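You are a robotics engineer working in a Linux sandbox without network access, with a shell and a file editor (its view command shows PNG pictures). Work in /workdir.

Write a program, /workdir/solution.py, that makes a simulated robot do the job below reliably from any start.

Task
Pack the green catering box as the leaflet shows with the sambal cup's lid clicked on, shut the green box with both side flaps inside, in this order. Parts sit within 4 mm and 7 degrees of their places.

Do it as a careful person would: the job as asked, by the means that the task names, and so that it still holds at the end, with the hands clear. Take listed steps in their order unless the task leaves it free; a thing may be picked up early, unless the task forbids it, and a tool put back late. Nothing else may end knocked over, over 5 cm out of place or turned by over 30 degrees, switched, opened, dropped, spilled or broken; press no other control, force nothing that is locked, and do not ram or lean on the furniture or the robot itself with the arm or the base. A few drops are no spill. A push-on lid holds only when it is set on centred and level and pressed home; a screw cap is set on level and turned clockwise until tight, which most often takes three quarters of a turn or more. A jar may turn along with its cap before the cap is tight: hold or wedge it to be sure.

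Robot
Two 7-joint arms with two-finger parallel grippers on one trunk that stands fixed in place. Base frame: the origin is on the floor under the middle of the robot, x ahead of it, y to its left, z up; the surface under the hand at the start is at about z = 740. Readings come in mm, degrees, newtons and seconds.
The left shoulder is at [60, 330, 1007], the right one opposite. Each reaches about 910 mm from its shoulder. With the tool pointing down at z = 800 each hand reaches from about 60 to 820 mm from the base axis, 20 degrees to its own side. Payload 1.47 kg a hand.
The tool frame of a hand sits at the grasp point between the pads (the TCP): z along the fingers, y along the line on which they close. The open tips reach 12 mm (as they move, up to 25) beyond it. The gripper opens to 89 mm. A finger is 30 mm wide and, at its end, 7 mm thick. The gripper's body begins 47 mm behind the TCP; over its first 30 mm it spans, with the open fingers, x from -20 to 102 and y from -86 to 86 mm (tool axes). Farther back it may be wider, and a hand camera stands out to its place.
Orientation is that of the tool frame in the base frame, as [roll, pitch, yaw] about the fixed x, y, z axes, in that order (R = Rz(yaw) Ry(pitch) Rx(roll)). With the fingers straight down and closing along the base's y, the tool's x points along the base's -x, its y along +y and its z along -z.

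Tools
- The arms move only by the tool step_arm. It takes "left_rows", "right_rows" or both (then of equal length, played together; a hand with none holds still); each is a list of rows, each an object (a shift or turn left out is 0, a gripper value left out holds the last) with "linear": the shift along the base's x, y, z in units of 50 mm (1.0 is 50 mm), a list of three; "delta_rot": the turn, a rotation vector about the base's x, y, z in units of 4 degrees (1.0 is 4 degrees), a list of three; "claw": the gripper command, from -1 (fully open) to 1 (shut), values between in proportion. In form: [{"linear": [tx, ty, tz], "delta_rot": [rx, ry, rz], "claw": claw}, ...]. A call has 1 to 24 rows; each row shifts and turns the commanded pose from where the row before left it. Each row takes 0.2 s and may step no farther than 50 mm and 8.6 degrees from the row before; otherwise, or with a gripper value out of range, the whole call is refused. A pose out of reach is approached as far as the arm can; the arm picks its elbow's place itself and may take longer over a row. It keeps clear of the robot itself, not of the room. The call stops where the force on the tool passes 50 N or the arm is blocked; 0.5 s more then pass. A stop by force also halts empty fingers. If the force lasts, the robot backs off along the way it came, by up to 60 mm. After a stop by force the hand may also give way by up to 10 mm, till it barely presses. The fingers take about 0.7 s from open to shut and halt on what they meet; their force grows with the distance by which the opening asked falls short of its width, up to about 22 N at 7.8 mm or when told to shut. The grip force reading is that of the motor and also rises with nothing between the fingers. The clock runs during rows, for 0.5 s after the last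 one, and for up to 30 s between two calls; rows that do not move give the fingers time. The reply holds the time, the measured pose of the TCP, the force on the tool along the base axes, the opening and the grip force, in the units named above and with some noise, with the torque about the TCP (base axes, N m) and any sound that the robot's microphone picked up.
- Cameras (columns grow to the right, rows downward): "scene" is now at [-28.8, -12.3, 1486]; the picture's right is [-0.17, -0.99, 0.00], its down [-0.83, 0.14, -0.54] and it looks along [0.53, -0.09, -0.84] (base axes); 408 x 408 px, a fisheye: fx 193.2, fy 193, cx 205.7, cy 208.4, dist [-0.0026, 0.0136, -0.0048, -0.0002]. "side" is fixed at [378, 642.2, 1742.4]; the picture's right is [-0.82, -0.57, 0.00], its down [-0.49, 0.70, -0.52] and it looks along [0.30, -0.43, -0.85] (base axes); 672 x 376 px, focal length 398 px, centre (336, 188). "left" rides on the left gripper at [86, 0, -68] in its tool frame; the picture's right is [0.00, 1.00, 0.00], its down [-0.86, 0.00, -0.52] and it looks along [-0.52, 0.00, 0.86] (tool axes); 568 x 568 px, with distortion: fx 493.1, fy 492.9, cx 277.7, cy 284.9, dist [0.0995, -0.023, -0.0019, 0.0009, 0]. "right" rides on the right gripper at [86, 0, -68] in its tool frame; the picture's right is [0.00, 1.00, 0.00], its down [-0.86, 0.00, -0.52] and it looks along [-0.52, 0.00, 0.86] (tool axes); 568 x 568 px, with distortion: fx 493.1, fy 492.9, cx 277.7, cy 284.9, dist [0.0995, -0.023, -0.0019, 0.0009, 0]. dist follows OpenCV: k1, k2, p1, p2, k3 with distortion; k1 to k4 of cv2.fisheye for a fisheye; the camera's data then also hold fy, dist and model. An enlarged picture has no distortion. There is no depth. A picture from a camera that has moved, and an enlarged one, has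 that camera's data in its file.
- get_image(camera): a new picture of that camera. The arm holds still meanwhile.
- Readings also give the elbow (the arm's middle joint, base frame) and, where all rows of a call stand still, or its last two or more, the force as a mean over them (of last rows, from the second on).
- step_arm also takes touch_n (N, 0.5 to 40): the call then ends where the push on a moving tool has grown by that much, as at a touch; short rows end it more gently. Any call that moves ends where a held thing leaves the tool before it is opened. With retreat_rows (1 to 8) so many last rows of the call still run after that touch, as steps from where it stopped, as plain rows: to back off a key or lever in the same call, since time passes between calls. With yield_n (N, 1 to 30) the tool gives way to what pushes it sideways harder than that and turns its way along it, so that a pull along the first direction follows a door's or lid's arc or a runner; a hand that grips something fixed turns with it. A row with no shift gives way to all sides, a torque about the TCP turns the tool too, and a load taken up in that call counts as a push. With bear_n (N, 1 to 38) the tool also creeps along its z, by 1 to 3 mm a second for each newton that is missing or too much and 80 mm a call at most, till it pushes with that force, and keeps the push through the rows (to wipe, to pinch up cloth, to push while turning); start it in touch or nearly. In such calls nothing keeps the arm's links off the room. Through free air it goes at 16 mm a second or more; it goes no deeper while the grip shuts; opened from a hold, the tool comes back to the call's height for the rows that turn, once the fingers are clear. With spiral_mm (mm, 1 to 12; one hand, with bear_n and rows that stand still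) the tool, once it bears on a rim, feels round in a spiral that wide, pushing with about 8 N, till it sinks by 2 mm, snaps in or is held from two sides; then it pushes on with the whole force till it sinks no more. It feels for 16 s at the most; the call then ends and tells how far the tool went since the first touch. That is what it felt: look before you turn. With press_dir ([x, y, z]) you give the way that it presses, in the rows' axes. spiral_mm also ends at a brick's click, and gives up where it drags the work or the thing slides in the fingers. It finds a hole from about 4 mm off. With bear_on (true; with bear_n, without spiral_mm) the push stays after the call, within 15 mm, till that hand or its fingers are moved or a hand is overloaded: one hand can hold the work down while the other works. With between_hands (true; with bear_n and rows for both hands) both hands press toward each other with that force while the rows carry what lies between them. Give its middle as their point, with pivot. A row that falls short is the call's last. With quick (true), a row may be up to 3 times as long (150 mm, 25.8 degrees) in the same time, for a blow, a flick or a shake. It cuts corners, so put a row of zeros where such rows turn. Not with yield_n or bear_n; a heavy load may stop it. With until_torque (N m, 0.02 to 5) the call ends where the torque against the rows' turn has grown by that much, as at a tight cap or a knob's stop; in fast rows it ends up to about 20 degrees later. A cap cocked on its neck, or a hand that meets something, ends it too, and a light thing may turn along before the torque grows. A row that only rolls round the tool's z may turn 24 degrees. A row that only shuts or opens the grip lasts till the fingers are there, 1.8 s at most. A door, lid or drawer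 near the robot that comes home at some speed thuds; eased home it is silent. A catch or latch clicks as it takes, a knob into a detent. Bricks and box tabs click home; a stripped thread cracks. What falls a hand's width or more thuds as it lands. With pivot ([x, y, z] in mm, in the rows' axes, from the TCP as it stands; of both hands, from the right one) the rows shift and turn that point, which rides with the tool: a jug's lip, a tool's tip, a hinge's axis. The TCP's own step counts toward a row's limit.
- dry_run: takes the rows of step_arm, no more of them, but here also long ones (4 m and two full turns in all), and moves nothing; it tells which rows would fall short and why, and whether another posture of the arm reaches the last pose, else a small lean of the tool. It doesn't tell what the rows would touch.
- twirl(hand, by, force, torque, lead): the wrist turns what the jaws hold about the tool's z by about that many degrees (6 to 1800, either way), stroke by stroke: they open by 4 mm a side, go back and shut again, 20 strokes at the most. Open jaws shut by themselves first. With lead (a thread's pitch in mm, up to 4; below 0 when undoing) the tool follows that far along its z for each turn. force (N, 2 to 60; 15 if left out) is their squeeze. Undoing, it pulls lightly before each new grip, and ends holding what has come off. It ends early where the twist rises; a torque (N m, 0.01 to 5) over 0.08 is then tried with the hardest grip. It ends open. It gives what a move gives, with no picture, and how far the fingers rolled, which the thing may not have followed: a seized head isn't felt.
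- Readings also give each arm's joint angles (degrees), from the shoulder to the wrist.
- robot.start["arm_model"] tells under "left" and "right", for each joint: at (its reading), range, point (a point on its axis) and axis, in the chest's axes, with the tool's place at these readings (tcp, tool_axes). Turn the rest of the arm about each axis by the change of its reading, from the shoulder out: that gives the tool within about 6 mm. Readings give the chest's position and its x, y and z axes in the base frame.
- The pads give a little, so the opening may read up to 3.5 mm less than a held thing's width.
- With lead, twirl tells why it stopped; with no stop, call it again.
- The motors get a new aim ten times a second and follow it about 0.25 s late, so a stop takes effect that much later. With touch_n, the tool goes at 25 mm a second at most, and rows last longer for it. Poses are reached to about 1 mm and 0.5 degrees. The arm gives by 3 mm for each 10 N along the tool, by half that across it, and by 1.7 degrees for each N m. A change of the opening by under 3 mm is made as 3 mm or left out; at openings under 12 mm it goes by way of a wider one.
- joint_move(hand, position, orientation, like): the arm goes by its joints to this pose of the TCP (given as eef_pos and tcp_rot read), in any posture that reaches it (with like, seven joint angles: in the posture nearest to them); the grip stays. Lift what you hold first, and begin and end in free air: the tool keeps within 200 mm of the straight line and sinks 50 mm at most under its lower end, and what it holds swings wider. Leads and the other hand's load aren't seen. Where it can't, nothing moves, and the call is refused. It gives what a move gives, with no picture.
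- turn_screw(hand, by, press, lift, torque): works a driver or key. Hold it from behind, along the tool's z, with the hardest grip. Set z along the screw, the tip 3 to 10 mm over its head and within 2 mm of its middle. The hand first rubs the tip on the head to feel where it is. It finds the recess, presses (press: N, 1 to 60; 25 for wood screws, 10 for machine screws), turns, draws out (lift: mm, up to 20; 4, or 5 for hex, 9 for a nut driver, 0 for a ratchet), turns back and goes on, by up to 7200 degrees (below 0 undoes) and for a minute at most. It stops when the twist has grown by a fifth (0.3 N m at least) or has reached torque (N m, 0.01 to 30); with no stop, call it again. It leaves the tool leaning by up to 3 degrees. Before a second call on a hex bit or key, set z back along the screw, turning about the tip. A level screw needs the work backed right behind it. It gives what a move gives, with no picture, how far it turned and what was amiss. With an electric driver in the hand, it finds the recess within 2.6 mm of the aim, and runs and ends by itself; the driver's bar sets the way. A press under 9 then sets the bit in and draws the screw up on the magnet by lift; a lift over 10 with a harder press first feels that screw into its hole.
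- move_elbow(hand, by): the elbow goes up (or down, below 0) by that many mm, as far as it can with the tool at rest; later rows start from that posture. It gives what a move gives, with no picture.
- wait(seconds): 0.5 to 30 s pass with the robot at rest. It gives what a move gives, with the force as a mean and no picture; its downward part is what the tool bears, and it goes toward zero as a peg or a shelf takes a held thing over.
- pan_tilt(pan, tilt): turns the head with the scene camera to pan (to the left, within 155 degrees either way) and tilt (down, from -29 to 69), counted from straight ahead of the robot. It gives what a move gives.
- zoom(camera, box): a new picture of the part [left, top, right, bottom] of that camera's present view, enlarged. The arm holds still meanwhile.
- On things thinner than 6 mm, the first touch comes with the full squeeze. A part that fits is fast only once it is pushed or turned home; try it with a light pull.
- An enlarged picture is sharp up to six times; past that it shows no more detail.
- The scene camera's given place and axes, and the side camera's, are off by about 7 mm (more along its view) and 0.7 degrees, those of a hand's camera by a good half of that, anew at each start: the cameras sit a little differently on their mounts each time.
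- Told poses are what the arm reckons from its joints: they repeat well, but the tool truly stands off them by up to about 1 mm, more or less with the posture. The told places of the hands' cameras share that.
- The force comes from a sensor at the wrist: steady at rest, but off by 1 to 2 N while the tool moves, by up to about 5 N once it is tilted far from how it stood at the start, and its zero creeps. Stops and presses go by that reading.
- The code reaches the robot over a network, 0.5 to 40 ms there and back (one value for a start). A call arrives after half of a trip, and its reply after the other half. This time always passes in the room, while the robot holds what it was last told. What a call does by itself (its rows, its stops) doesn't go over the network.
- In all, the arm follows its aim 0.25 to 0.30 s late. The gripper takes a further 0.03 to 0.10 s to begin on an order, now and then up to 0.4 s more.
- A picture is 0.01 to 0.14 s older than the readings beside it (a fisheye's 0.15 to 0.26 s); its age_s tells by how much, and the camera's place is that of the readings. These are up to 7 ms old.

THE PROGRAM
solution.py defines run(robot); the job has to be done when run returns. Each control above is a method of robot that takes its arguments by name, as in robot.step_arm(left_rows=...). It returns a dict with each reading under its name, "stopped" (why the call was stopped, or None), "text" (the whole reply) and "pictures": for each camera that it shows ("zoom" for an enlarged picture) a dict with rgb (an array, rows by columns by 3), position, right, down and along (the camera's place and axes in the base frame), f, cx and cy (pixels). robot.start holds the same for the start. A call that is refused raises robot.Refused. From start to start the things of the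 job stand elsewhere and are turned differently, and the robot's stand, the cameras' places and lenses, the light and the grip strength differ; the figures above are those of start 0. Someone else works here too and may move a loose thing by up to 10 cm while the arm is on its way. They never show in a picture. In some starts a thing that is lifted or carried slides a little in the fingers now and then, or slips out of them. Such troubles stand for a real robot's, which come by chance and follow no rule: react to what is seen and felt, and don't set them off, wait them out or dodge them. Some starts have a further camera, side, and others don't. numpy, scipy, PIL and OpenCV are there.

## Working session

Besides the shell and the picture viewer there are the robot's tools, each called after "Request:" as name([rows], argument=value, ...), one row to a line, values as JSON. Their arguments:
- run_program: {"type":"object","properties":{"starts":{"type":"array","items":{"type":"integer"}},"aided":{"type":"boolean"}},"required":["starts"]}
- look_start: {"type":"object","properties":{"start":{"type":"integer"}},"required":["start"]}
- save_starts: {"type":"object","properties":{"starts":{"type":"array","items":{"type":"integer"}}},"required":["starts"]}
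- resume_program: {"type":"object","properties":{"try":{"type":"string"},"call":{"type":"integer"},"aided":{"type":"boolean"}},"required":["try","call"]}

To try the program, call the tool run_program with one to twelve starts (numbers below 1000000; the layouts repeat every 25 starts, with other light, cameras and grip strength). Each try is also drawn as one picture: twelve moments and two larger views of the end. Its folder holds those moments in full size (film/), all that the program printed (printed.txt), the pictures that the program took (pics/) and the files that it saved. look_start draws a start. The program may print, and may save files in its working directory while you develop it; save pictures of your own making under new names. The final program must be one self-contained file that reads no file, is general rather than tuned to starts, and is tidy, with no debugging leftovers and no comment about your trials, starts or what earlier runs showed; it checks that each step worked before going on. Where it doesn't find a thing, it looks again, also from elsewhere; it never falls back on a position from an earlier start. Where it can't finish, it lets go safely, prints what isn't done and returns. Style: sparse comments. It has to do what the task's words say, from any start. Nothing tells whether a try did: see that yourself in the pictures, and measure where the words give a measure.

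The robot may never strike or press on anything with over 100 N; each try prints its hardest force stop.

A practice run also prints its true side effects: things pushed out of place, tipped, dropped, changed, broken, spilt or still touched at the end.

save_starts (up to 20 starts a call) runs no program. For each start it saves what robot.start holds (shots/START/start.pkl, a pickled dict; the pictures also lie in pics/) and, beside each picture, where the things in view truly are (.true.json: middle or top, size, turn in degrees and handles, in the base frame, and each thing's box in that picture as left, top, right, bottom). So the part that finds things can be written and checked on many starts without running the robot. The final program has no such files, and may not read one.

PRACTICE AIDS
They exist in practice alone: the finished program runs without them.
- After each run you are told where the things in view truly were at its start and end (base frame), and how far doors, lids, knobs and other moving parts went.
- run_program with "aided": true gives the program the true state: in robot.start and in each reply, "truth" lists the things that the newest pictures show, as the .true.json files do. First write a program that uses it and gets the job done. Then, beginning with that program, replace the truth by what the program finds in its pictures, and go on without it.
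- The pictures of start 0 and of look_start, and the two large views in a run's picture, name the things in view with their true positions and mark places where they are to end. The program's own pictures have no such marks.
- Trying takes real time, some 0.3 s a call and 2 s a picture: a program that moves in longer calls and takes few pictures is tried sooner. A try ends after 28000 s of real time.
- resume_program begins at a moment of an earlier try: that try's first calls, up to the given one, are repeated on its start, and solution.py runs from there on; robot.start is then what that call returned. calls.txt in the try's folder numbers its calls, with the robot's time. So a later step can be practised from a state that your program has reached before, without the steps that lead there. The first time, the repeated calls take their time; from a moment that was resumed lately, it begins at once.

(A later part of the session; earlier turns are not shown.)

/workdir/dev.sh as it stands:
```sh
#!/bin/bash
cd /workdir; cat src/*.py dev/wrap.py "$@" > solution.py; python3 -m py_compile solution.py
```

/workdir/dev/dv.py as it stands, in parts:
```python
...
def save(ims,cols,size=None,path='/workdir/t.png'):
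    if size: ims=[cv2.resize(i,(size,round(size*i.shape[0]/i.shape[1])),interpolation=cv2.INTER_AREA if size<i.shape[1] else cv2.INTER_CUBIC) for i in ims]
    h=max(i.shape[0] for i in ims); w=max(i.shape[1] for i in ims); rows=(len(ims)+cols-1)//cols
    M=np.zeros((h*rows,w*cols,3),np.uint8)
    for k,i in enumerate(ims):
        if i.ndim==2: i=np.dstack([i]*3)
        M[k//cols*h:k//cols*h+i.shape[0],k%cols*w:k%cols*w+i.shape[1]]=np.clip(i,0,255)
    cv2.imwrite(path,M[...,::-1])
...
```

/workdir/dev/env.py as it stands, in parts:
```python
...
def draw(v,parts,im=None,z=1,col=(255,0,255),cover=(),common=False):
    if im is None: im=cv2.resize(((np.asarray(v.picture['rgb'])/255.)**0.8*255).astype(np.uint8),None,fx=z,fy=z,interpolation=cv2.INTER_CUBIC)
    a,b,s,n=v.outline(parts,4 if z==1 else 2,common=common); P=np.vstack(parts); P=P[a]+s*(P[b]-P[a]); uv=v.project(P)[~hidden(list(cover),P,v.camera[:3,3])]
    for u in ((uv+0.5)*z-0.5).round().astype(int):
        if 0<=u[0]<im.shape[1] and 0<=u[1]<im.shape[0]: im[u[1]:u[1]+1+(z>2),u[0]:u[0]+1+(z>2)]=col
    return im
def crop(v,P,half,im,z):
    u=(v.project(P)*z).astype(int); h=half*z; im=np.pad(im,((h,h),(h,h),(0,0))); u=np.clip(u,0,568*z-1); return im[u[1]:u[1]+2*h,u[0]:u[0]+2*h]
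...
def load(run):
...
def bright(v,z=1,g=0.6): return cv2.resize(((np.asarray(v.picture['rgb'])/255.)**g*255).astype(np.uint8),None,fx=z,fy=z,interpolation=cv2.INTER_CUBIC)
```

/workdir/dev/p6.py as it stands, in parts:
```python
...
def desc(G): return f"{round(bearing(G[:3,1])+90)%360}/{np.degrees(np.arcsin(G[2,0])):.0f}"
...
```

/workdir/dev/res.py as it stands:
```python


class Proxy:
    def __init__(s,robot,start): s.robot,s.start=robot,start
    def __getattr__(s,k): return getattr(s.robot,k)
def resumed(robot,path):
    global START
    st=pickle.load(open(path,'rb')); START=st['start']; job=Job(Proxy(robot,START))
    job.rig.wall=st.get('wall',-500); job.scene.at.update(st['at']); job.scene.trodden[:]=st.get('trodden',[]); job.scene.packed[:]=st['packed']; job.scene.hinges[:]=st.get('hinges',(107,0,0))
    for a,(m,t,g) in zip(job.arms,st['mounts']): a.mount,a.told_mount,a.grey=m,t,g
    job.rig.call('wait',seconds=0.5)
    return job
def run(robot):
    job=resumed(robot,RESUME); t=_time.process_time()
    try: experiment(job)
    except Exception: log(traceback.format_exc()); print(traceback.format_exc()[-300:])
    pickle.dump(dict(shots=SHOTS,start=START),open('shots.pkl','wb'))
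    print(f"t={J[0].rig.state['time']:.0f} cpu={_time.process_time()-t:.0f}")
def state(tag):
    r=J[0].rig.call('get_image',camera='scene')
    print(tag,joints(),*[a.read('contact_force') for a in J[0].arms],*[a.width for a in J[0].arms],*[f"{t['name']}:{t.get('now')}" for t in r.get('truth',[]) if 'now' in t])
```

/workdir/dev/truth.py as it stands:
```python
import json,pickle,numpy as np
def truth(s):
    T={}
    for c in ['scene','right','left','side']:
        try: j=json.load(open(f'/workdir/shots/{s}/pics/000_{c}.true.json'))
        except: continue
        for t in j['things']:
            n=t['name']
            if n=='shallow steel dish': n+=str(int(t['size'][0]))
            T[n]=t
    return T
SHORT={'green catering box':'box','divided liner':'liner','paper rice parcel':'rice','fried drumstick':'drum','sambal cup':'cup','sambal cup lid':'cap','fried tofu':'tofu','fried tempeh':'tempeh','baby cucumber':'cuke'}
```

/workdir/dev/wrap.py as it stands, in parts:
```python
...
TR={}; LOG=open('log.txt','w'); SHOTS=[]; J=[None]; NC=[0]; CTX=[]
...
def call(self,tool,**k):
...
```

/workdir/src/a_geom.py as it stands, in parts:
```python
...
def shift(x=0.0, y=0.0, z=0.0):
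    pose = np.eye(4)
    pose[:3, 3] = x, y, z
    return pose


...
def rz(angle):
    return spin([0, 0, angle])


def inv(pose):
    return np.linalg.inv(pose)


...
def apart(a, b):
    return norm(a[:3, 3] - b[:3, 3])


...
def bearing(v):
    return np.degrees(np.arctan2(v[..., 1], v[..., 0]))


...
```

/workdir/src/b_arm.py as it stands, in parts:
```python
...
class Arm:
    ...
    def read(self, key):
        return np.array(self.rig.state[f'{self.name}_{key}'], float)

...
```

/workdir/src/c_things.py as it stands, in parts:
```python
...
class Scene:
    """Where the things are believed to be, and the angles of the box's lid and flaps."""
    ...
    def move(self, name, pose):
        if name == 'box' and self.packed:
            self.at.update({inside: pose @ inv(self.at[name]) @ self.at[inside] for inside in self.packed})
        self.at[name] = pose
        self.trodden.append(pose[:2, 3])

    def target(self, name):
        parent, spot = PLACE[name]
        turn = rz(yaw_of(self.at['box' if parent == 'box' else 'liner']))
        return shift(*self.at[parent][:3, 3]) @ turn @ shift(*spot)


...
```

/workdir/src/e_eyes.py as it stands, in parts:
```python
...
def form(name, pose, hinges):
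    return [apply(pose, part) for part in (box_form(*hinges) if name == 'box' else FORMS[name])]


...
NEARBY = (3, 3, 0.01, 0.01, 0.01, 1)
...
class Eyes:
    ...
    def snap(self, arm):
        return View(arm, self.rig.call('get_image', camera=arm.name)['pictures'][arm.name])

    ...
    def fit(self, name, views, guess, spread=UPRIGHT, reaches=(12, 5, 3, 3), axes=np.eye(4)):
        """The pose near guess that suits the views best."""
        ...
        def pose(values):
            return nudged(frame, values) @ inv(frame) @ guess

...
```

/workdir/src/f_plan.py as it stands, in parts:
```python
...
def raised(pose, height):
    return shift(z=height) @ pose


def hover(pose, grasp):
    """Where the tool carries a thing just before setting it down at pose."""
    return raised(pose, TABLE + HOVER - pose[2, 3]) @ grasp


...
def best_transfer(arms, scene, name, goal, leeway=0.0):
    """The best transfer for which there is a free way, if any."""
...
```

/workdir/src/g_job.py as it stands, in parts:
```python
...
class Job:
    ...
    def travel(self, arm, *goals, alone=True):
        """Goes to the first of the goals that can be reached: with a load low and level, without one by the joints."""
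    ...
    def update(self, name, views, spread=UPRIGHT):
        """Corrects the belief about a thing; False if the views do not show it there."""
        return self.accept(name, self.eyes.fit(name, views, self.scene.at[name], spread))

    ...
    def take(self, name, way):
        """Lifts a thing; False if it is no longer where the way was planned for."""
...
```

View /workdir/start0/pics/000_side.png

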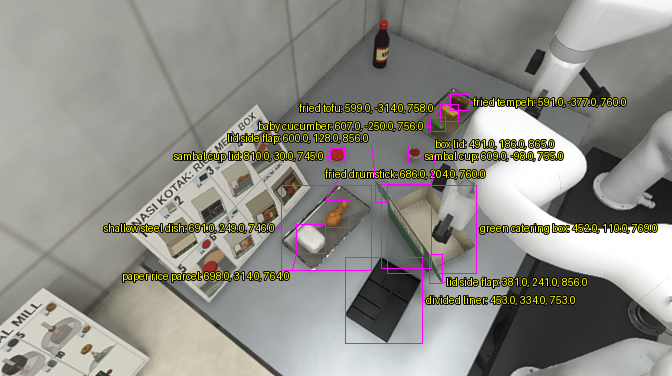

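```bash
cd /workdir && ls runs | tail -30 && ls runs/024_start1 && cat dev/l1.py dev/v5.py dev/p3.py dev/x3.py dev/lay25.py && cat runs/024_start1/log.txt | cut -c1-220 | tail -75
```

```text
017_start18
017_start2
017_start5
017_start8
018_start1
018_start11
018_start6
019_start6
020_start6
021_start1
021_start11
021_start2
021_start6
022_start1
022_start11
022_start6
023_start11
023_start12
023_start4
023_start6
024_start0
024_start1
024_start10
024_start2
024_start3
024_start4
024_start5
024_start7
024_start8
024_start9
calls.txt
film
film.png
log.txt
pics
printed.txt
shots.pkl
solution.py
state_110.pkl
state_140.pkl
state_171.pkl
state_202.pkl
state_231.pkl
state_260.pkl
state_318.pkl
state_82.pkl
import sys,re,glob,numpy as np,pickle
run=sys.argv[1]
rows={}
for f in sorted(glob.glob(f'/workdir/runs/{run}_start*/log.txt')):
    s=f.split('start')[1].split('/')[0]; b=None
    for l in open(f):
        m=re.search(r'(BEFORE|AFTER|RESULT) (\w+)\[([^\]]*)\](-?\d+)?( tilt (\d+))?',l)
        if not m: continue
        v=[float(x) for x in m[3].split()]+[float(m[4] or 0),float(m[6] or 0)]
        if m[1]=='BEFORE': b=v
        elif m[1]=='AFTER': a=v
        elif b and abs(v[0])<20 and abs(v[1])<20: rows.setdefault(m[2],[]).append(f"{s}:({b[0]:.0f},{b[1]:.0f},{b[2]:.0f},{b[3]:.0f}d,t{b[4]:.0f})>({a[0]:.0f},{a[1]:.0f},{a[3]:.0f}d,t{a[4]:.0f})>({v[0]:.0f},{v[1]:.0f})"); b=None
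for k,v in rows.items(): print(k,' '.join(v).replace('-0,','0,').replace('-0)','0)'))
exec(open('/workdir/dev/env.py').read())
rig,V=load(sys.argv[1]); ims=[bright(V[int(i)]) for i in sys.argv[3:]]
save(ims,int(sys.argv[2]),1560//int(sys.argv[2]))
exec(open('/workdir/dev/env.py').read()); exec(open('/workdir/dev/lay25.py').read())
def desc(G): return f"{round(bearing(G[:3,1])+90)%360}/{np.degrees(np.arcsin(G[2,0])):.0f}"
for s in [int(a) for a in sys.argv[1:]] or range(25):
    rig,sc=layout(s); rig.wall=min(-500,*(p[1,3]-110 for p in sc.at.values())); t=time.time(); best=None; n=0
    if len(sc.at)<9: print(s,'missing',set(ORDER)-set(sc.at)); continue
    for pose in itertools.islice(box_spots(rig.arms,sc),8):
        n+=1
        w=[None] if pose is sc.at['box'] else transfers(rig.arms,sc,'box',pose)
        if not w: continue
        h=hard_things(rig.arms,sc,pose)
        if best is None or h<best[0]: best=(h,pose,w[0])
        if h==0: break
    t1=time.time()-t
    if best is None: print(s,'NO SPOT',n); continue
    h,pose,w=best; out=[f"box {pose[:2,3].round()} {yaw_of(pose):.0f} n{n} h{h} {t1:.1f}s"]
    for name in ('box',)+ORDER:
        goal=pose if name=='box' else sc.target(name)
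        if name=='box' and w is None: continue
        W=transfers(rig.arms,sc,name,goal); txt='NONE'
        for i,w in enumerate(W):
            held=w.turn@w.grasp; body=hand_blocks(GRIP[name].width)+carried(inv(held),sc.shape(name))
            t=time.time(); r=route(w.arm,hover(sc.at[name],held),hover(goal,w.grasp),body,sc.obstacles(name)+carried(w.arm.other.rest,hand_blocks(OPEN)),sc.at['box'])
            if r: txt=f"{w.arm.name[0]}{desc(w.grasp)} c{w.cost:.0f} r{len(r)}"+(f" h{max(p[2,3] for p in r)-r[-1][2,3]:.0f}" if max(p[2,3] for p in r)-r[-1][2,3]>8 else '')+(f" i{i}" if i else '')+(f" {time.time()-t:.0f}s" if time.time()-t>1 else ''); break
            txt='NOROUTE'
        out.append(f"{name[:4]}:{txt}"); sc.at[name]=goal; sc.packed.append(name)
    print(s,' | '.join(out),flush=True)
def run(robot):
    job=Job(robot); sc=job.scene; L,R=job.arms
    for a in job.arms: a.swing(viewpoint([560,a.side*250,TABLE],500,0,10))
    for a in job.arms: job.eyes.snap(a)
    job.rig.call('get_image',camera='scene')
    for n in THINGS:
        if n in TR: sc.at[n]=tpose(n)
    for a in job.arms: a.rest=a.pose
    asks={'tofu':(24,23,22.5,22,21.5,21,20.5,20,19),'tempeh':(20,19,18,17,16,15),'cucumber':(25,24,23,22,21,20),'rice':(52,51,50,49,48,47),'drumstick':(39,38,37,36,35,34),'cup':(39,38,37,36,35)}
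    for n in asks:
        w=transfers(job.arms,sc,n,sc.at[n],3)
        if not w: continue
        w=w[0]; a=w.arm; G=sc.at[n]@w.turn@w.grasp; a.grip(GRIP[n].approach)
        a.swing(raised(G,200)); a.move(G,step=25); out=[]
        for x in asks[n]:
            a.grip(x); r1=(a.width,float(a.read('finger_force'))); job.rig.call('wait',seconds=1); r2=(a.width,float(a.read('finger_force')))
            out.append(f'{x}:{r1[0]:.1f}/{r1[1]:.1f}'+(f'>{r2[0]:.1f}/{r2[1]:.1f}' if abs(r1[1]-r2[1])>1 else ''))
            a.grip(GRIP[n].approach)
        print(n,f'{180-tilt_of(G):.0f}',*out)
        a.move(raised(G,200)); a.swing(a.rest)
import pickle
from truth import truth as _truth
def layout(s):
    T=_truth(s); at={SHORT[n]:shift(*t['centre'][:2],t['foot_top_z'][0])@rz(t['yaw']) for n,t in T.items() if n in SHORT}
    st=pickle.load(open(f'/workdir/shots/{s}/start.pkl','rb'))
    sc=Scene()
    for n,p in at.items(): sc.move(n,p)
    rig=Rig(FakeRobot(st)); rig.wall=min(-500,*(p[1,3]-110 for p in at.values()))
    return rig,sc
[231 324]   fit box [67, 68] 0.98 moved 0.3 err [ 1.9  0.3 -0.5] 0.3 [110.8   0.2   3.6]
[231 324]   fit liner [67, 68] 0.61 moved 1.2 err [ 1.4  0.  -0. ] 0.2 
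[231 324]   fit drumstick [67, 68] 0.91 moved 0.2 err [1.3 0.3 0.2] -0.3 
[231 324]   fit rice [67, 68] 0.72 moved 0.5 err [0.8 0.3 1. ] 0.0 
[231 324]   fit cap [67, 68] 0.93 moved 0.3 err [1.1 0.6 0.1]  
[231 324]   fit tofu [67, 68] 0.87 moved 2.4 err [ 1.8 -0.2  1.4] 0.0 
[231 324]   RESULT tofu[ 2.6 -1.  -1. ]1 l[-6,-18,0,103,13,96,86] r[45,-7,4,137,-38,28,67]
[231 324] pack tempeh
[231 324] take tempeh
[233 327]   fit tempeh [69] 0.90 moved 1.5 err [-1.4 -0.4 -0. ] -0.5 
[236 329]   fit tempeh [70] 0.79 moved 0.9 err [-1.9  0.1 -0.6] -0.3 
[236 329]   fit tempeh [69, 70] 0.78 moved 0.5 err [-1.9 -0.3 -0.1] -0.3 
[241 335]   grip 17.5 19.6 5.7
[243 336]   held 71 err [3.3 1.5 0.1] 0.7 tilt 0 19.6 5.3 J3 -0.5
[244 338]   took True right 90/0 cost 9 width 19.6 force 5.6
[244 338] put right
[246 342]   held 72 err [3.  0.8 1.9] 0.1 tilt 3 19.6 5.2 J3 15.8
[246 342]   fit liner [72] 0.56 moved 1.6 err [ 0.1  0.9 -0. ] -0.3 
[251 346]   held 73 err [3.  1.2 1.4] -0.4 tilt 3 19.6 5.5 J3 14.6
[251 346]   BEFORE temp[ 0.2 -1.   8.5]-0 tilt 3 box [462.0, 36.0, 769.0] -90.0 line[ 1.  -1.  -0.5]0
[254 348]   held 74 err [ 2.2 -1.8 11.5] -4.9 tilt 0 23.3 0.0 J3 14.6
[254 348]   AFTER temp[ 1.2  2.  -1.5]5 tilt 0 box [462.0, 36.0, 769.0] -90.0 line[ 1.  -1.  -0.5]0
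[255 350] inspect
[260 360]   fit box [75, 76] 0.98 moved 0.2 err [ 2.   0.5 -0.5] 0.3 [110.6   0.2   4.2]
[260 360]   fit liner [75, 76] 0.58 moved 1.7 err [ 1.6  0.3 -0. ] 0.1 
[260 360]   fit drumstick [75, 76] 0.92 moved 0.2 err [1.3 0.4 0.4] -0.3 
[260 360]   fit rice [75, 76] 0.72 moved 0.2 err [0.9 0.4 1.1] -0.0 
[260 360]   fit cap [75, 76] 0.91 moved 0.2 err [1.2 0.8 0.3]  
[260 360]   fit tofu [75, 76] 0.86 moved 0.3 err [ 1.8 -0.1  1.7] 0.0 
[260 360]   fit tempeh [75, 76] 0.82 moved 2.9 err [ 1.7 -0.1  1.1] -0.7 
[260 360]   RESULT temp[ 1.2  2.  -1.5]5 l[-6,-18,0,103,13,96,86] r[46,-7,3,137,-38,29,67]
[260 360] pack cucumber
[260 360] take cucumber
[262 363]   fit cucumber [77] 0.97 moved 1.4 err [-1.5  1.5  0.5] -0.5 
[265 366]   fit cucumber [78] 0.89 moved 2.2 err [-2.6  2.7  2.1] -0.3 
[265 366]   fit cucumber [77, 78] 0.82 moved 1.5 err [-2.1  2.5  1.4] -0.3 
[270 371]   grip 22.5 24.4 4.9
[272 372]   held 79 err [-2.7  3.   1.7] 0.6 tilt 0 24.4 5.0 J3 -0.3
[273 374]   took True right 180/0 cost 37 width 24.4 force 4.4
[273 374] put right
[274 376] STOP step_arm stopped in row 10 (right hand): the held thing left the tool; the commanded pose is now the measured one l[-6,-18,0,103,13,96,86] r[13,9,8,128,-2,44,17]
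[277 378]   held 80 err [46.9 15.5 71.7] 1.5 tilt 74 21.8 0.1 J3 8.0
[277 378]   SLIP cucumber ['pack', 'put'] from [ 684.4 -203.3  744.9] at [ 495.5 -167.2  812.1] lies {'name': 'baby cucumber', 'centre': [541.0, -151.0, 753.0], 'size': [55.0, 26.0, 25.0], 'yaw': 3.0, 'tilt': 74, 'foot_t
[277 378] TROUBLE in put the cucumber slipped out of the fingers
[277 378] TROUBLE in pack the cucumber slipped out of the fingers
[278 379] hunt cucumber
[283 386]   search cucumber 2 0.82 err [ 0.2 -1.9  3.5] 0.2
[283 386] pack cucumber
[283 386] take cucumber
[286 396]   fit cucumber [83] 0.94 moved 2.9 err [0.5 1.  3.5] -2.2 
[290 412]   fit cucumber [84] 0.72 moved 3.1 err [ 2.6 -0.7  5.3] 1.4 
[290 412]   fit cucumber [83, 84] 0.69 moved 1.7 err [1.7 0.3 2.4] 1.5 
[295 418]   grip 22.5 24.8 6.2
[297 419]   held 85 err [ 2.  -0.4  2.8] 1.6 tilt 78 24.8 5.9 J3 -7.5
[298 420]   took True left 0/32 cost 116 width 24.8 force 6.3
[298 420] put left
[301 429]   held 86 err [ 0.5 -0.1  2.5] 1.2 tilt 78 24.8 6.2 J3 87.4
[301 429]   fit liner [86] 0.72 moved 1.8 err [-0.1  1.  -0. ] 0.4 
[306 434]   held 87 err [0.7 0.1 2.6] 1.3 tilt 78 24.8 5.5 J3 73.2
[306 434]   BEFORE cucu[-0.4  0.8 11. ]-1 tilt 78 box [462.0, 36.0, 769.0] -90.0 line[ 1.  -1.  -0.5]0
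[309 436]   held 88 err [ 1.6  0.3 14.8] -0.6 tilt 96 28.1 0.1 J3 73.2
[309 436]   AFTER cucu[-2.1  2.8 -1. ]0 tilt 96 box [461.0, 36.0, 769.0] -89.0 line[ 1.  -1.  -0.5]0
[310 438] inspect
[318 447]   fit box [89, 90] 0.80 moved 2.0 err [ 0.8 -0.1 -0.5] -0.4 [111.5   0.4   0.3]
[318 447]   fit liner [89, 90] 0.52 moved 1.6 err [ 0.2  0.1 -0. ] -0.5 
[318 447]   fit drumstick [89, 90] 0.86 moved 1.0 err [0.4 0.5 1.1] -0.4 
[318 447]   fit rice [89, 90] 0.69 moved 3.9 err [0.4 0.3 0.4] -0.1 
[318 447]   fit cap [89, 90] 0.85 moved 0.7 err [0.8 0.6 0.9]  
[318 447]   fit tofu [89, 90] 0.72 moved 0.8 err [0.8 0.2 1.2] -0.5 
[318 447]   fit tempeh [89, 90] 0.72 moved 1.9 err [ 1.1  0.7 -0.5] -0.1 
[318 447]   fit cucumber [89, 90] 0.76 moved 3.1 err [ 0.2 -0.3  0.2] -0.1 
[318 447]   RESULT cucu[-2.1  2.8 -1. ]0 l[-104,17,150,144,-50,36,76] r[-4,-18,-2,103,12,96,86]
[318 447] shut
[348 500] TEXT step_arm heard: thud
[349 502]   press 4 [ 0.6  0.3 -7.2] [-1.7 -0.7  4.1] 0.0 None
```

```bash
cd /workdir && grep -H -B3 SLIP runs/02[34]*/log.txt | grep -E "SLIP|STOP" | sed -e 's/runs\///; s/\/log.txt//; s/the commanded pose is now the measured one.*//; s/.size.: \[[^]]*\], //; s/.foot_top_z.*box/ box/' | cut -c1-260; grep -H "left the tool" runs/023*/log.txt | cut -c1-150; cat runs/023_start6/printed.txt | tail -5; python3 dev/l1.py 024
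```

```text
024_start1-[274 376] STOP step_arm stopped in row 10 (right hand): the held thing left the tool; 
024_start1:[277 378]   SLIP cucumber ['pack', 'put'] from [ 684.4 -203.3  744.9] at [ 495.5 -167.2  812.1] lies {'name': 'baby cucumber', 'centre': [541.0, -151.0, 753.0], 'yaw': 3.0, 'tilt': 74,  box [462.5  34. ]
024_start7-[256 350] STOP step_arm stopped in row 14 (right hand): the held thing left the tool; 
024_start7:[259 352]   SLIP tempeh ['pack', 'put'] from [ 756.  -233.1  742.2] at [ 408.  -157.6  812. ] lies {'name': 'fried tempeh', 'centre': [455.0, -165.0, 756.0], 'yaw': -97.0, 'tilt': 0,  box [434.6  32.8]
024_start9-[218 310] STOP step_arm stopped in row 1 (right hand): the held thing left the tool; 
024_start9:[221 312]   SLIP tofu ['pack', 'take'] from [ 652.3 -272.4  745.1] at [ 652.5 -272.4  758.4] lies {'name': 'fried tofu', 'centre': [651.0, -272.0, 771.0], 'yaw': -96.0, 'tilt': 0,  box [434.6 -34.8]
runs/023_start11/log.txt:[152 232] STOP step_arm stopped in row 4 (right hand): the held thing left the tool; the commanded pose is now the measured o
runs/023_start12/log.txt:[66 112] STOP step_arm stopped in row 4 (left hand): the held thing left the tool; the commanded pose is now the measured one
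runs/023_start12/log.txt:[84 137] STOP step_arm stopped in row 6 (left hand): the held thing left the tool; the commanded pose is now the measured one
runs/023_start6/log.txt:[148 236] STOP step_arm stopped in row 11 (right hand): the held thing left the tool; the commanded pose is now the measured o
Trying again: the cup was not found
Trying again: the cup was not found
Trying again: the cup was not found
Not done: the cup was not found
t=619 cpu=96 line[ 0.   0.  -0.5]-1 drum[-0.9  2.5 -0.5]1 rice[ 1.8 -2.7 -1.5]2 cup[206.6  -9.5  -0.5] cap[138.6 269.5 -27.5] tofu[353.6 226.   -1. ]-11 temp[386.2 220.   -0.5]-2 cucu[387.6 248.8  -1. ]74
line 0:(0,0,0,0d,t0)>(0,0,0d,t0)>(0,0) 1:(1,0,0,0d,t0)>(1,0,0d,t0)>(1,0) 10:(1,0,0,0d,t0)>(1,1,0d,t0)>(1,1) 2:(1,0,0,1d,t0)>(1,0,1d,t0)>(1,0) 3:(0,0,0,0d,t0)>(0,0,0d,t0)>(0,0) 4:(1,1,0,0d,t1)>(1,1,0d,t0)>(1,1) 5:(3,2,0,0d,t0)>(3,2,0d,t0)>(3,2) 7:(0,2,0,0d,t0)>(0,2,0d,t0)>(0,2) 8:(0,1,0,0d,t0)>(0,1,0d,t0)>(0,1) 9:(0,1,0,0d,t0)>(0,1,0d,t0)>(0,1)
drum 0:(0,-2,12,0d,t0)>(-1,0,-1d,t0)>(-1,0) 1:(1,0,12,1d,t0)>(0,2,1d,t0)>(0,2) 10:(1,1,14,0d,t0)>(0,5,4d,t0)>(0,5) 2:(1,0,12,3d,t3)>(-1,4,6d,t0)>(-1,4) 3:(0,0,14,0d,t0)>(-1,4,4d,t0)>(-1,4) 4:(2,0,14,1d,t1)>(0,4,2d,t0)>(0,4) 5:(2,1,14,1d,t0)>(3,4,1d,t0)>(3,4) 7:(-1,2,12,0d,t0)>(-4,4,2d,t0)>(-4,4) 8:(1,0,12,1d,t0)>(0,2,5d,t0)>(0,2) 9:(1,0,12,0d,t1)>(-1,4,3d,t0)>(-1,4)
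rice 0:(0,-2,6,0d,t0)>(0,-2,0d,t0)>(0,-2) 1:(1,-2,6,0d,t0)>(3,-2,0d,t0)>(3,-2) 10:(2,2,6,0d,t0)>(0,1,0d,t0)>(0,1) 2:(0,-2,8,1d,t0)>(-2,-1,1d,t0)>(-2,-1) 3:(0,-2,8,1d,t0)>(3,-2,1d,t0)>(2,-2) 4:(0,-1,8,1d,t0)>(0,-1,1d,t0)>(0,-1) 5:(2,-1,8,0d,t1)>(1,-1,0d,t0)>(1,-1) 7:(0,0,6,0d,t0)>(-1,0,0d,t0)>(-1,0) 8:(0,-1,8,-0d,t0)>(3,-2,1d,t0)>(3,-2) 9:(0,-2,6,0d,t0)>(0,-2,0d,t0)>(0,-2)
cup 0:(-3,-4,0,0d,t1)>(-3,-4,0d,t0)>(-3,-4) 1:(0,-2,0,0d,t1)>(-1,0,0d,t0)>(-1,0) 10:(2,3,0,0d,t1)>(2,3,0d,t0)>(2,3) 3:(1,0,0,0d,t0)>(1,0,0d,t0)>(1,0) 4:(1,0,0,0d,t0)>(1,0,0d,t0)>(1,0) 5:(1,1,6,0d,t1)>(1,1,0d,t0)>(1,1) 7:(0,2,0,0d,t0)>(0,-2,0d,t0)>(0,-2) 9:(1,0,0,0d,t0)>(1,0,0d,t0)>(1,0)
cap 0:(0,-2,0,0d,t0)>(0,-2,0d,t0)>(-1,-2) 1:(-3,4,0,0d,t0)>(-3,4,0d,t0)>(-2,2) 10:(-2,8,4,0d,t4)>(-2,8,0d,t11)>(-1,5) 3:(1,3,2,0d,t11)>(1,3,0d,t10)>(0,0) 4:(-5,0,2,0d,t15)>(-4,1,0d,t13)>(-4,-1) 7:(-1,2,0,0d,t0)>(-2,2,0d,t0)>(0,2) 9:(-1,2,0,0d,t0)>(-1,2,0d,t0)>(0,0)
tofu 0:(0,-2,9,2d,t0)>(1,-3,2d,t0)>(1,-3) 1:(3,-1,8,1d,t1)>(3,-1,1d,t0)>(3,-1) 10:(1,2,9,1d,t0)>(2,0,2d,t0)>(2,0) 3:(1,-3,8,1d,t0)>(2,-2,1d,t0)>(2,-2) 4:(-4,1,13,1d,t4)>(-2,1,2d,t0)>(-2,1) 5:(2,1,9,2d,t0)>(2,2,3d,t0)>(2,2) 7:(4,-2,7,2d,t2)>(4,-2,3d,t0)>(4,-2)
temp 0:(-1,0,8,-1d,t0)>(-1,0,-1d,t0)>(-1,0) 1:(0,-1,8,-0d,t3)>(1,2,5d,t0)>(1,2) 10:(2,2,10,0d,t0)>(2,4,1d,t0)>(2,4) 3:(-2,-2,10,-1d,t0)>(1,-1,-3d,t0)>(1,-1) 4:(-2,0,12,1d,t0)>(-2,1,1d,t0)>(-2,1) 5:(6,3,10,-1d,t0)>(5,2,-3d,t0)>(4,2) 7:(1,-1,10,-0d,t0)>(2,-1,-1d,t0)>(2,-1) 9:(-1,-2,8,-0d,t0)>(-1,-1,-1d,t0)>(-1,-1)
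cucu 1:(0,1,11,-1d,t78)>(-2,3,0d,t96)>(-2,3) 10:(3,2,12,0d,t0)>(5,3,2d,t0)>(5,3) 4:(-2,0,14,0d,t0)>(0,-4,4d,t0)>(0,-3) 5:(1,3,16,0d,t0)>(1,3,-1d,t0)>(1,3) 7:(4,0,14,0d,t0)>(6,-3,-3d,t0)>(5,-2) 9:(1,0,17,0d,t0)>(3,1,-1d,t0)>(1,2)
```

```bash
cd /workdir && cat dev/dv.py dev/truth.py; python3 - <<'E'
import json,glob
print(json.dumps(json.load(open(glob.glob('/workdir/shots/1/pics/*scene*.true.json')[0])))[:2600])
E
```

```text
import pickle,glob,numpy as np,cv2
np.set_printoptions(precision=1, suppress=True, linewidth=200)
def data(s): return pickle.load(open(sorted(glob.glob(f'/workdir/runs/*_start{s}/data.pkl'))[-1],'rb'))
def save(ims,cols,size=None,path='/workdir/t.png'):
    if size: ims=[cv2.resize(i,(size,round(size*i.shape[0]/i.shape[1])),interpolation=cv2.INTER_AREA if size<i.shape[1] else cv2.INTER_CUBIC) for i in ims]
    h=max(i.shape[0] for i in ims); w=max(i.shape[1] for i in ims); rows=(len(ims)+cols-1)//cols
    M=np.zeros((h*rows,w*cols,3),np.uint8)
    for k,i in enumerate(ims):
        if i.ndim==2: i=np.dstack([i]*3)
        M[k//cols*h:k//cols*h+i.shape[0],k%cols*w:k%cols*w+i.shape[1]]=np.clip(i,0,255)
    cv2.imwrite(path,M[...,::-1])
SHORT={'green catering box':'box','divided liner':'liner','paper rice parcel':'rice','fried drumstick':'drumstick','sambal cup':'cup','sambal cup lid':'cap','fried tofu':'tofu','fried tempeh':'tempeh','baby cucumber':'cucumber'}
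import json,pickle,numpy as np
def truth(s):
    T={}
    for c in ['scene','right','left','side']:
        try: j=json.load(open(f'/workdir/shots/{s}/pics/000_{c}.true.json'))
        except: continue
        for t in j['things']:
            n=t['name']
            if n=='shallow steel dish': n+=str(int(t['size'][0]))
            T[n]=t
    return T
SHORT={'green catering box':'box','divided liner':'liner','paper rice parcel':'rice','fried drumstick':'drum','sambal cup':'cup','sambal cup lid':'cap','fried tofu':'tofu','fried tempeh':'tempeh','baby cucumber':'cuke'}
{"time_s": 0.0, "things": [{"name": "green catering box", "centre": [616.0, 5.0, 769.0], "size": [212.0, 139.0, 57.0], "yaw": 97.0, "tilt": 0, "foot_top_z": [740.0, 797.0], "box": [203, 212, 249, 240]}, {"name": "divided liner", "centre": [415.0, 288.0, 753.0], "size": [176.0, 120.0, 26.0], "yaw": -171.0, "tilt": 0, "foot_top_z": [740.0, 766.0], "box": [141, 238, 175, 274]}, {"name": "paper rice parcel", "centre": [703.0, 417.0, 764.0], "size": [54.0, 75.0, 40.0], "yaw": -83.0, "tilt": 0, "foot_top_z": [744.0, 784.0]}, {"name": "baby cucumber", "centre": [684.0, -200.0, 756.0], "size": [55.0, 26.0, 25.0], "yaw": -32.0, "tilt": 0, "foot_top_z": [744.0, 769.0]}, {"name": "fried drumstick", "centre": [717.0, 308.0, 760.0], "size": [98.0, 42.0, 32.0], "yaw": -75.0, "tilt": 0, "foot_top_z": [744.0, 776.0]}, {"name": "sambal cup", "centre": [772.0, 139.0, 755.0], "size": [40.0, 40.0, 30.0], "yaw": 128.0, "tilt": 0, "foot_top_z": [740.0, 770.0]}, {"name": "fried tofu", "centre": [659.0, -260.0, 758.0], "size": [27.0, 56.0, 29.0], "yaw": -117.0, "tilt": 0, "foot_top_z": [744.0, 773.0], "box": [270, 221, 279, 232]}, {"name": "fried tempeh", "centre": [635.0, -319.0, 760.0], "size": [21.0, 57.0, 32.0], "yaw": -108.0,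 "tilt": 0, "foot_top_z": [744.0, 776.0], "box": [282, 225, 289, 236]}, {"name": "sambal cup lid", "centre": [509.0, -171.0, 745.0], "size": [45.0, 45.0, 10.0], "yaw": -100.0, "tilt": 0, "foot_top_z": [740.0, 750.0], "box": [254, 246, 264, 256]}, {"name": "lid side flap", "centre": [548.0, -128.0, 856.0], "handles": [[555.0, -153.0, 839.0]], "moves": "turns", "axis": [-0.25, -0.03, 0.97], "pivot": [560.0, -105.0, 797.0], "now": -0.0, "shut_open": [101.0, 0.0], "box": [249, 222, 261, 234]}, {"name": "box lid", "centre": [530.0, -7.0, 865.0], "handles": [[512.0, -9.0, 932.0]], "moves": "turns", "axis": [-0.13, 0.99, 0.0], "pivot": [560.0, -105.0, 797.0], "now": -8.1, "shut_open": [97.0, 0.0], "box": [204, 220, 254, 234]}, {"name": "lid side flap", "centre": [516.0, 116.0, 856.0], "handles": [[517.0, 142.0, 839.0]], "moves": "turns", "axis": [0.25, 0.03, -0.97], "pivot": [509.0, 93.0, 894.0], "now": -0.0, "shut_open": [101.0, 0.0], "box": [193, 221, 204, 233]}, {"name": "shallow steel dish", "centre": [659.0, -260.0, 746.0], "size": [230.0, 120.0, 12.0], "yaw": -112.0, "tilt": 0, "foot_top_z": [740.0, 752.0], "box": [253, 213, 297, 245]}, {"name": "shallow steel dish", "centre": [711.0, 353.0, 746.0], "size": [250.0, 130.0, 12.0], "yaw": -83.0, "tilt": 0, "foot_top_z": [740.0, 752.0], "box": [141, 202, 186, 219]}]}
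```

```bash
cd /workdir
cat > dev/x4.py <<'E'
RESUME='/workdir/runs/024_start1/state_171.pkl'
def experiment(job):
    sc=job.scene; w=best_transfer(job.arms,sc,'cap',sc.target('cap')); a=w.arm
    print(job.take('cap',w),a.name,desc(w.grasp))
    above=hover(sc.target('cap'),inv(a.load.pose)); job.travel(a,above)
    v=job.eyes.snap(a); job.update('cup',[v],NEARBY)
    G=sc.target('cap')@inv(a.load.pose)
    def feel():
        r=job.rig.call('step_arm',**{f'{a.name}_rows':[{}]*3}); return np.array(r[a.name+'_mean force']) if a.name+'_mean force' in r else a.read('contact_force'), a.read('ft_torque')
    def tr():
        job.eyes.snap(a); return f"cap-cup {np.subtract(TR['cap']['centre'],TR['cup']['centre'])} cup {TR['cup']['centre']} tilt {TR['cap']['tilt']}"
    a.move(raised(G,12),step=15)
    for dx,dy in ((0,0),(1.5,0),(3,0),(-1.5,0),(-3,0),(0,1.5),(0,3),(0,-1.5),(0,-3)):
        P=shift(dx,dy)@G; a.move(raised(P,10)); a.move(raised(P,10)); f0,t0=feel(); out=[]
        for h in np.arange(8,-3,-1.):
            job.rig.call('step_arm',**{f'{a.name}_rows':[{'linear':[0,0,(-2 if h==8 else -1)/50]}]}); f,t=feel()
            out.append(f"{a.pose[2,3]-G[2,3]:.1f}:{f[2]-f0[2]:.1f}")
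            if abs(f[2]-f0[2])>3: break
        print((dx,dy),*out,'F',f-f0,'T',(t-t0)*1000,tr(),job.rig.heard)
        a.move(raised(a.pose,8))
E
./dev.sh dev/res.py dev/x4.py
```

```text
(no output)
```

Request:
resume_program(try="024_start1", call=171, aided=true)

```text
start 1: the program ran to its end; ended at 398 s after 165 calls; force stops 0; side effects: meal cup lid is still touched; picture: runs/025_start1/film.png
truly, at the start (base frame, mm): green catering box middle [616.0, 5.0, 769.0], turned 97.0 degrees; divided liner middle [415.0, 288.0, 753.0], turned -171.0 degrees; paper rice parcel middle [703.0, 417.0, 764.0], turned -83.0 degrees; baby cucumber middle [684.0, -200.0, 756.0], turned -32.0 degrees; fried drumstick middle [717.0, 308.0, 760.0], turned -75.0 degrees; sambal cup middle [772.0, 139.0, 755.0], turned 128.0 degrees; fried tofu middle [659.0, -260.0, 758.0], turned -117.0 degrees; fried tempeh middle [635.0, -319.0, 760.0], turned -108.0 degrees; sambal cup lid middle [509.0, -171.0, 745.0], turned -100.0 degrees; lid side flap middle [548.0, -128.0, 856.0], turned to -0.0 degrees (shut 101.0, open 0.0); box lid middle [530.0, -7.0, 865.0], turned to -8.1 degrees (shut 97.0, open 0.0); lid side flap middle [516.0, 116.0, 856.0], turned to -0.0 degrees (shut 101.0, open 0.0); shallow steel dish middle [659.0, -260.0, 746.0], turned -112.0 degrees; shallow steel dish middle [711.0, 353.0, 746.0], turned -83.0 degrees
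truly, at the end (base frame, mm): green catering box middle [463.0, 37.0, 769.0], turned -90.0 degrees; divided liner middle [462.0, 36.0, 754.0], turned -90.0 degrees; paper rice parcel middle [479.0, 90.0, 763.0], turned 90.0 degrees; baby cucumber middle [684.0, -200.0, 756.0], turned -32.0 degrees; fried drumstick middle [499.0, 6.0, 760.0], turned -89.0 degrees; sambal cup middle [436.0, 35.0, 758.0], turned 37.0 degrees; fried tofu middle [659.0, -260.0, 758.0], turned -117.0 degrees; fried tempeh middle [635.0, -319.0, 760.0], turned -108.0 degrees; sambal cup lid middle [438.0, 32.0, 784.0], turned -10.0 degrees; box lid middle [560.0, 37.0, 861.0], turned to -17.3 degrees (shut 97.0, open 0.0); lid side flap middle [557.0, -86.0, 853.0], turned to -0.1 degrees (shut 101.0, open 0.0); lid side flap middle [556.0, 160.0, 853.0], turned to -0.1 degrees (shut 101.0, open 0.0); shallow steel dish middle [659.0, -260.0, 746.0], turned -112.0 degrees; shallow steel dish middle [711.0, 353.0, 746.0], turned -83.0 degrees
truly, parts that move: lid side flap turns from 101 (shut) to 0 (open) degrees: -0 at the start, -0 to -0 on the way, -0 at the end; box lid turns from 97 (shut) to 0 (open) degrees: -8.1 at the start, -17.3 to -8 on the way, -17.3 at the end; lid side flap turns from 101 (shut) to 0 (open) degrees: -0 at the start, -0 to -0 on the way, -0 at the end; lid side flap turns from 101 (shut) to 0 (open) degrees: -0 at the start, -0 to -0 on the way, -0 at the end; lid side flap turns from 101 (shut) to 0 (open) degrees: -0 at the start, -0 to -0 on the way, -0 at the end; lid side flap turns from 101 (shut) to 0 (open) degrees: -0 at the start, -0 to -0 on the way, -0 at the end; lid side flap turns from 101 (shut) to 0 (open) degrees: -0 at the start, -0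 to -0 on the way, -0 at the end; lid side flap turns from 101 (shut) to 0 (open) degrees: -0 at the start, -0 to -0 on the way, -0 at the end
True right 180/0
(0, 0) 7.9:0.0 7.1:0.1 6.6:1.5 6.5:2.7 6.3:4.2 F [-0.5 -0.5  4.2] T [ 60. 100.  10.] cap-cup [ 2. -1. 20.] cup [437.0, 37.0, 758.0] tilt 1 
(1.5, 0) 7.6:0.1 6.7:0.8 6.5:2.7 6.4:4.6 F [-0.3 -0.5  4.6] T [-30.  70.   0.] cap-cup [ 3. -1. 20.] cup [437.0, 37.0, 758.0] tilt 0 
(3, 0) 8.3:0.0 7.4:0.0 6.7:1.1 6.6:3.9 F [-0.4 -0.5  3.9] T [-60.  50.   0.] cap-cup [ 5. -1. 20.] cup [437.0, 37.0, 758.0] tilt 0 
(-1.5, 0) 7.6:0.2 6.6:-0.0 6.0:0.8 4.9:-0.0 3.9:0.1 2.9:0.1 2.1:0.1 1.3:0.8 1.2:2.6 1.1:4.5 F [-0.5 -0.4  4.5] T [ 20.  10. -10.] cap-cup [ 0.  1. 15.] cup [437.0, 36.0, 758.0] tilt 0 
(-3, 0) 8.1:0.3 7.0:0.3 6.1:0.2 5.1:0.2 4.1:0.2 3.3:0.2 2.3:0.2 1.1:0.2 0.9:2.3 0.8:4.5 F [-0.5 -0.4  4.5] T [-10.  30. -10.] cap-cup [ 0.  0. 15.] cup [436.0, 36.0, 758.0] tilt 0 
(0, 1.5) 8.5:0.2 7.6:0.3 6.7:0.7 6.6:2.7 6.5:4.5 F [-0.4 -0.5  4.5] T [-50.  90.  10.] cap-cup [ 3.  2. 20.] cup [436.0, 35.0, 758.0] tilt 0 
(0, 3) 7.9:-0.0 6.9:-0.1 6.6:1.8 6.4:4.1 F [-0.5 -0.3  4.1] T [-20.  50.   0.] cap-cup [ 2.  4. 20.] cup [436.0, 35.0, 758.0] tilt 0 
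(0, -1.5) 8.3:0.0 8.3:0.0 7.0:0.1 6.7:2.6 6.6:4.5 F [-0.6 -0.5  4.5] T [10. 70. 10.] cap-cup [ 3. -1. 20.] cup [436.0, 35.0, 758.0] tilt 0 
(0, -3) 8.0:0.1 6.8:0.1 6.6:2.1 6.3:4.1 F [-0.2 -0.5  4.1] T [60. 90. 10.] cap-cup [ 2. -2. 20.] cup [436.0, 35.0, 758.0] tilt 0 
t=398 cpu=2
```

```bash
cd /workdir && head -14 runs/025_start1/log.txt | cut -c1-200; python3 - <<'E'
exec(open('/workdir/dev/env.py').read())
rig,V=load('025_start1')
v=V[3]; ims=[]
for v in (V[3],V[4],V[7]):
    im=bright(v,2); im=draw(v,form('cup',v.s['at']['cup'],None),im,2,common=True); im=draw(v,form('cap',v.tool@v.load.pose,None),im,2,(0,255,255))
    ims.append(crop(v,v.s['at']['cup'][:3,3]+(0,0,40),130,im,2))
save(ims,3)
rig,V=load('024_start1')
print([(v.index,v.s['ctx'][-1][:4],v.s['truth']['box lid']['now']) for v in V if 'box lid' in v.s['truth']][::2])
E
```

```text
[1 249] take cap
[4 254]   fit cap [0] 1.00 moved 0.8 err [ 0.4 -1.4 -0. ]  
[7 257]   fit cap [1] 0.96 moved 1.8 err [ 1.8 -2.2  0.9]  
[7 257]   fit cap [0, 1] 0.88 moved 0.9 err [ 1.1 -2.  -0. ]  
[12 263]   grip 37 44.8 19.8
[14 264]   held 2 err [-1.1  2.5  0.4]  tilt 0 44.8 19.1 J3 5.8
[15 266]   took True right 180/0 cost 18 width 44.8 force 19.7
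[17 269]   held 3 err [ 0.9  1.7 -0. ]  tilt 0 44.8 19.1 J3 22.6
[17 269]   fit cup [3] 0.94 moved 1.1 err [0.5 1.3 0.7]  
[32 283]   held 4 err [1.  0.8 0.2]  tilt 1 44.8 19.7 J3 21.4
[45 294]   held 5 err [0.4 1.3 0.2]  tilt 0 44.8 19.5 J3 21.3
[58 305]   held 6 err [0.7 0.7 0.5]  tilt 0 44.8 19.2 J3 21.3
[83 327]   held 7 err [ 1.   0.9 -0.4]  tilt 0 44.8 19.6 J3 21.2
[108 350]   held 8 err [ 0.7  1.4 -0.2]  tilt 0 44.8 19.6 J3 21.2Traceback (most recent call last):
  File "<stdin>", line 9, in <module>
IndexError: list index out of range
```

View /workdir/t.png

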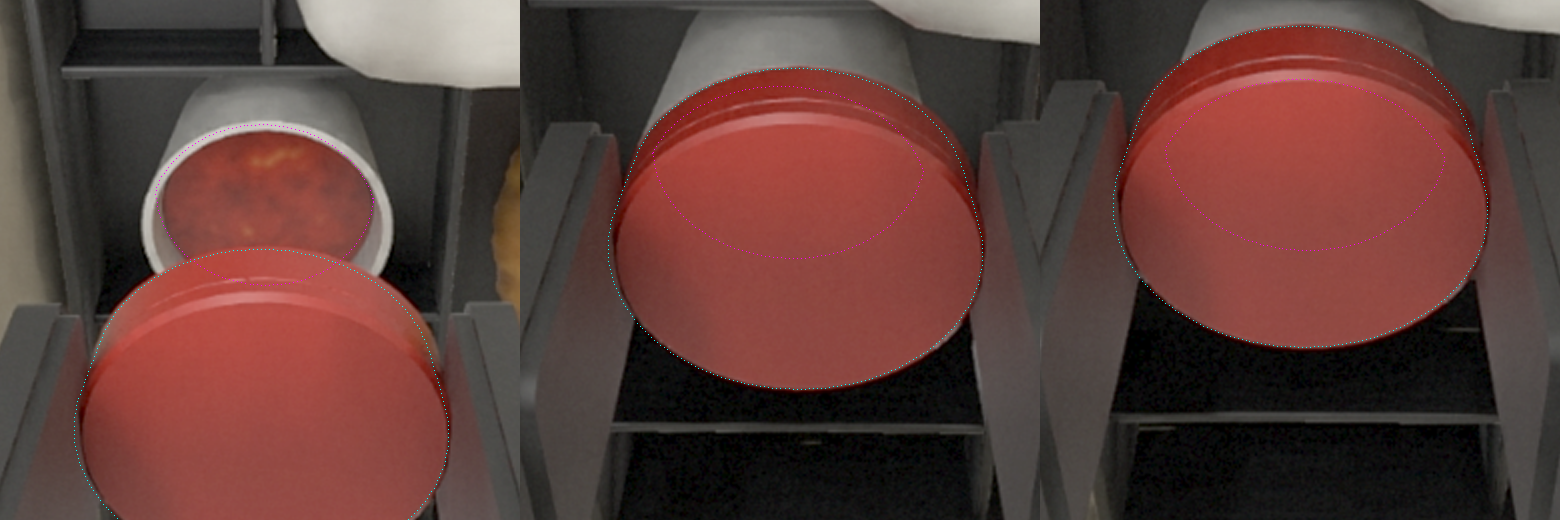

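```bash
cd /workdir && cat > dev/c6.py <<'E'
exec(open('/workdir/dev/env.py').read())
for s in sys.argv[2:]:
    rig,V=load(f'{sys.argv[1]}_start{s}'); out={'left':[],'right':[]}
    for v,w in zip(V,V[1:]):
        if v.s['ctx'][-1:]==['put']==w.s['ctx'][-1:] and v.load and w.load and v.load.name not in('box','liner') and v.tool[2,3]-w.tool[2,3]>25 and apart(v.tool,w.tool)<80 and 'liner' in v.s['packed']:
            sc=Scene(); sc.at=dict(w.s['at']); sc.hinges=w.s['hinges']; e=Eyes(rig,sc); v.arm.mount=v.s['mount']
            a=e.fit('liner',[v],sc.at['liner'],NEARBY); b=e.fit('liner',[w],sc.at['liner'],NEARBY); c=e.fit('liner',[w],b.pose,(3,3,3,.01,.01,1))
            H=rz(bearing(v.tool[:3,1])+90)[:3,:3]
            out[v.arm.name].append(f"{v.load.name[:3]}{(b.pose-a.pose)[:3,3][:2]@H[:2,:2]}z{(c.pose-b.pose)[2,3]:.1f}q{b.agreement:.1f}")
    for k,o in out.items(): print(s,k[0],*o)
E
python3 dev/c6.py 024 0 1 3 4 5 7 9 10
```

```text
0 l dru[-0.  -0.4]z0.3q0.8 ric[0.5 0.3]z-1.1q0.7 cap[-0.3 -1.1]z-0.6q0.6
0 r cup[ 0.3 -0.2]z-0.6q0.6 tof[-0.2  0.1]z-0.0q0.6 cuc[0. 0.]z0.0q0.0 cuc[0. 0.]z0.0q0.0 cuc[0. 0.]z0.0q0.0 cuc[0. 0.]z0.0q0.0
1 l dru[ 0.3 -0.4]z1.6q0.7 ric[ 0.4 -0.1]z-1.3q0.6 cup[0.8 0.3]z0.3q0.7 cuc[0.3 0.3]z-0.6q0.7
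1 r cap[-0.5 -0.6]z-0.4q0.7 tof[-0.4 -0.8]z-0.5q0.6 tem[-0.  -0.6]z-1.0q0.6
3 l dru[0.3 0.1]z1.5q0.7 ric[ 0.3 -0.5]z-1.2q0.6
3 r cup[-0.6 -0.6]z-0.2q0.7 cap[-0.6 -0.6]z-0.1q0.6 tof[-0.5 -0.7]z0.9q0.7 tem[-0.2  0.2]z-1.0q0.6 cuc[-0.7 -6.1]z-0.1q0.5
4 l dru[ 0.6 -0. ]z1.2q0.8 ric[ 0.2 -0.2]z-0.6q0.7 cup[ 0.4 -0.5]z0.5q0.7
4 r cap[-2.3 -0.5]z-2.0q0.5 tof[0.1 0.4]z-0.5q0.6 tem[0.3 2.2]z-3.3q0.6 cuc[-0.3 -1.7]z-2.2q0.6
5 l dru[-0.3 -0.4]z-0.3q0.8 ric[-1.  -0.3]z-1.6q0.5
5 r cup[-0.3 -0. ]z1.0q0.6 tof[-0.  -0.3]z0.1q0.7 tem[-0.7  0.4]z-0.6q0.6 cuc[-0.3 -1.2]z0.2q0.5
7 l dru[0.3 0.1]z1.0q0.7 ric[-0.4  0.4]z-0.8q0.7
7 r cup[ 0.  -0.9]z-0.7q0.6 cap[ 0.  -0.7]z-0.7q0.7 tof[ 0.3 -0.3]z0.1q0.7 tem[ 0.  -0.5]z0.2q0.7 cuc[ 0.2 -1.9]z-0.0q0.8
9 l dru[ 0.3 -0.4]z0.7q0.7 ric[ 0.1 -0.1]z-1.3q0.6
9 r cup[ 0.  -0.1]z-0.1q0.7 cap[ 0.6 -0.7]z-1.1q0.5 tof[ 0.1 -0.6]z0.7q0.6 tem[-0.  -0.5]z-0.6q0.6 cuc[-0.4 -0. ]z-2.1q0.5
10 l dru[0.1 0.4]z1.2q0.7 ric[-0.2  0.2]z-0.4q0.8
10 r cup[ 0.  -0.8]z-0.0q0.7 cap[-0.  -0.2]z0.0q0.7 tof[-0.2 -0.1]z-3.2q0.6 tem[-0.   1.3]z-2.0q0.7 cuc[ 0.4 -0.6]z-0.5q0.6
```

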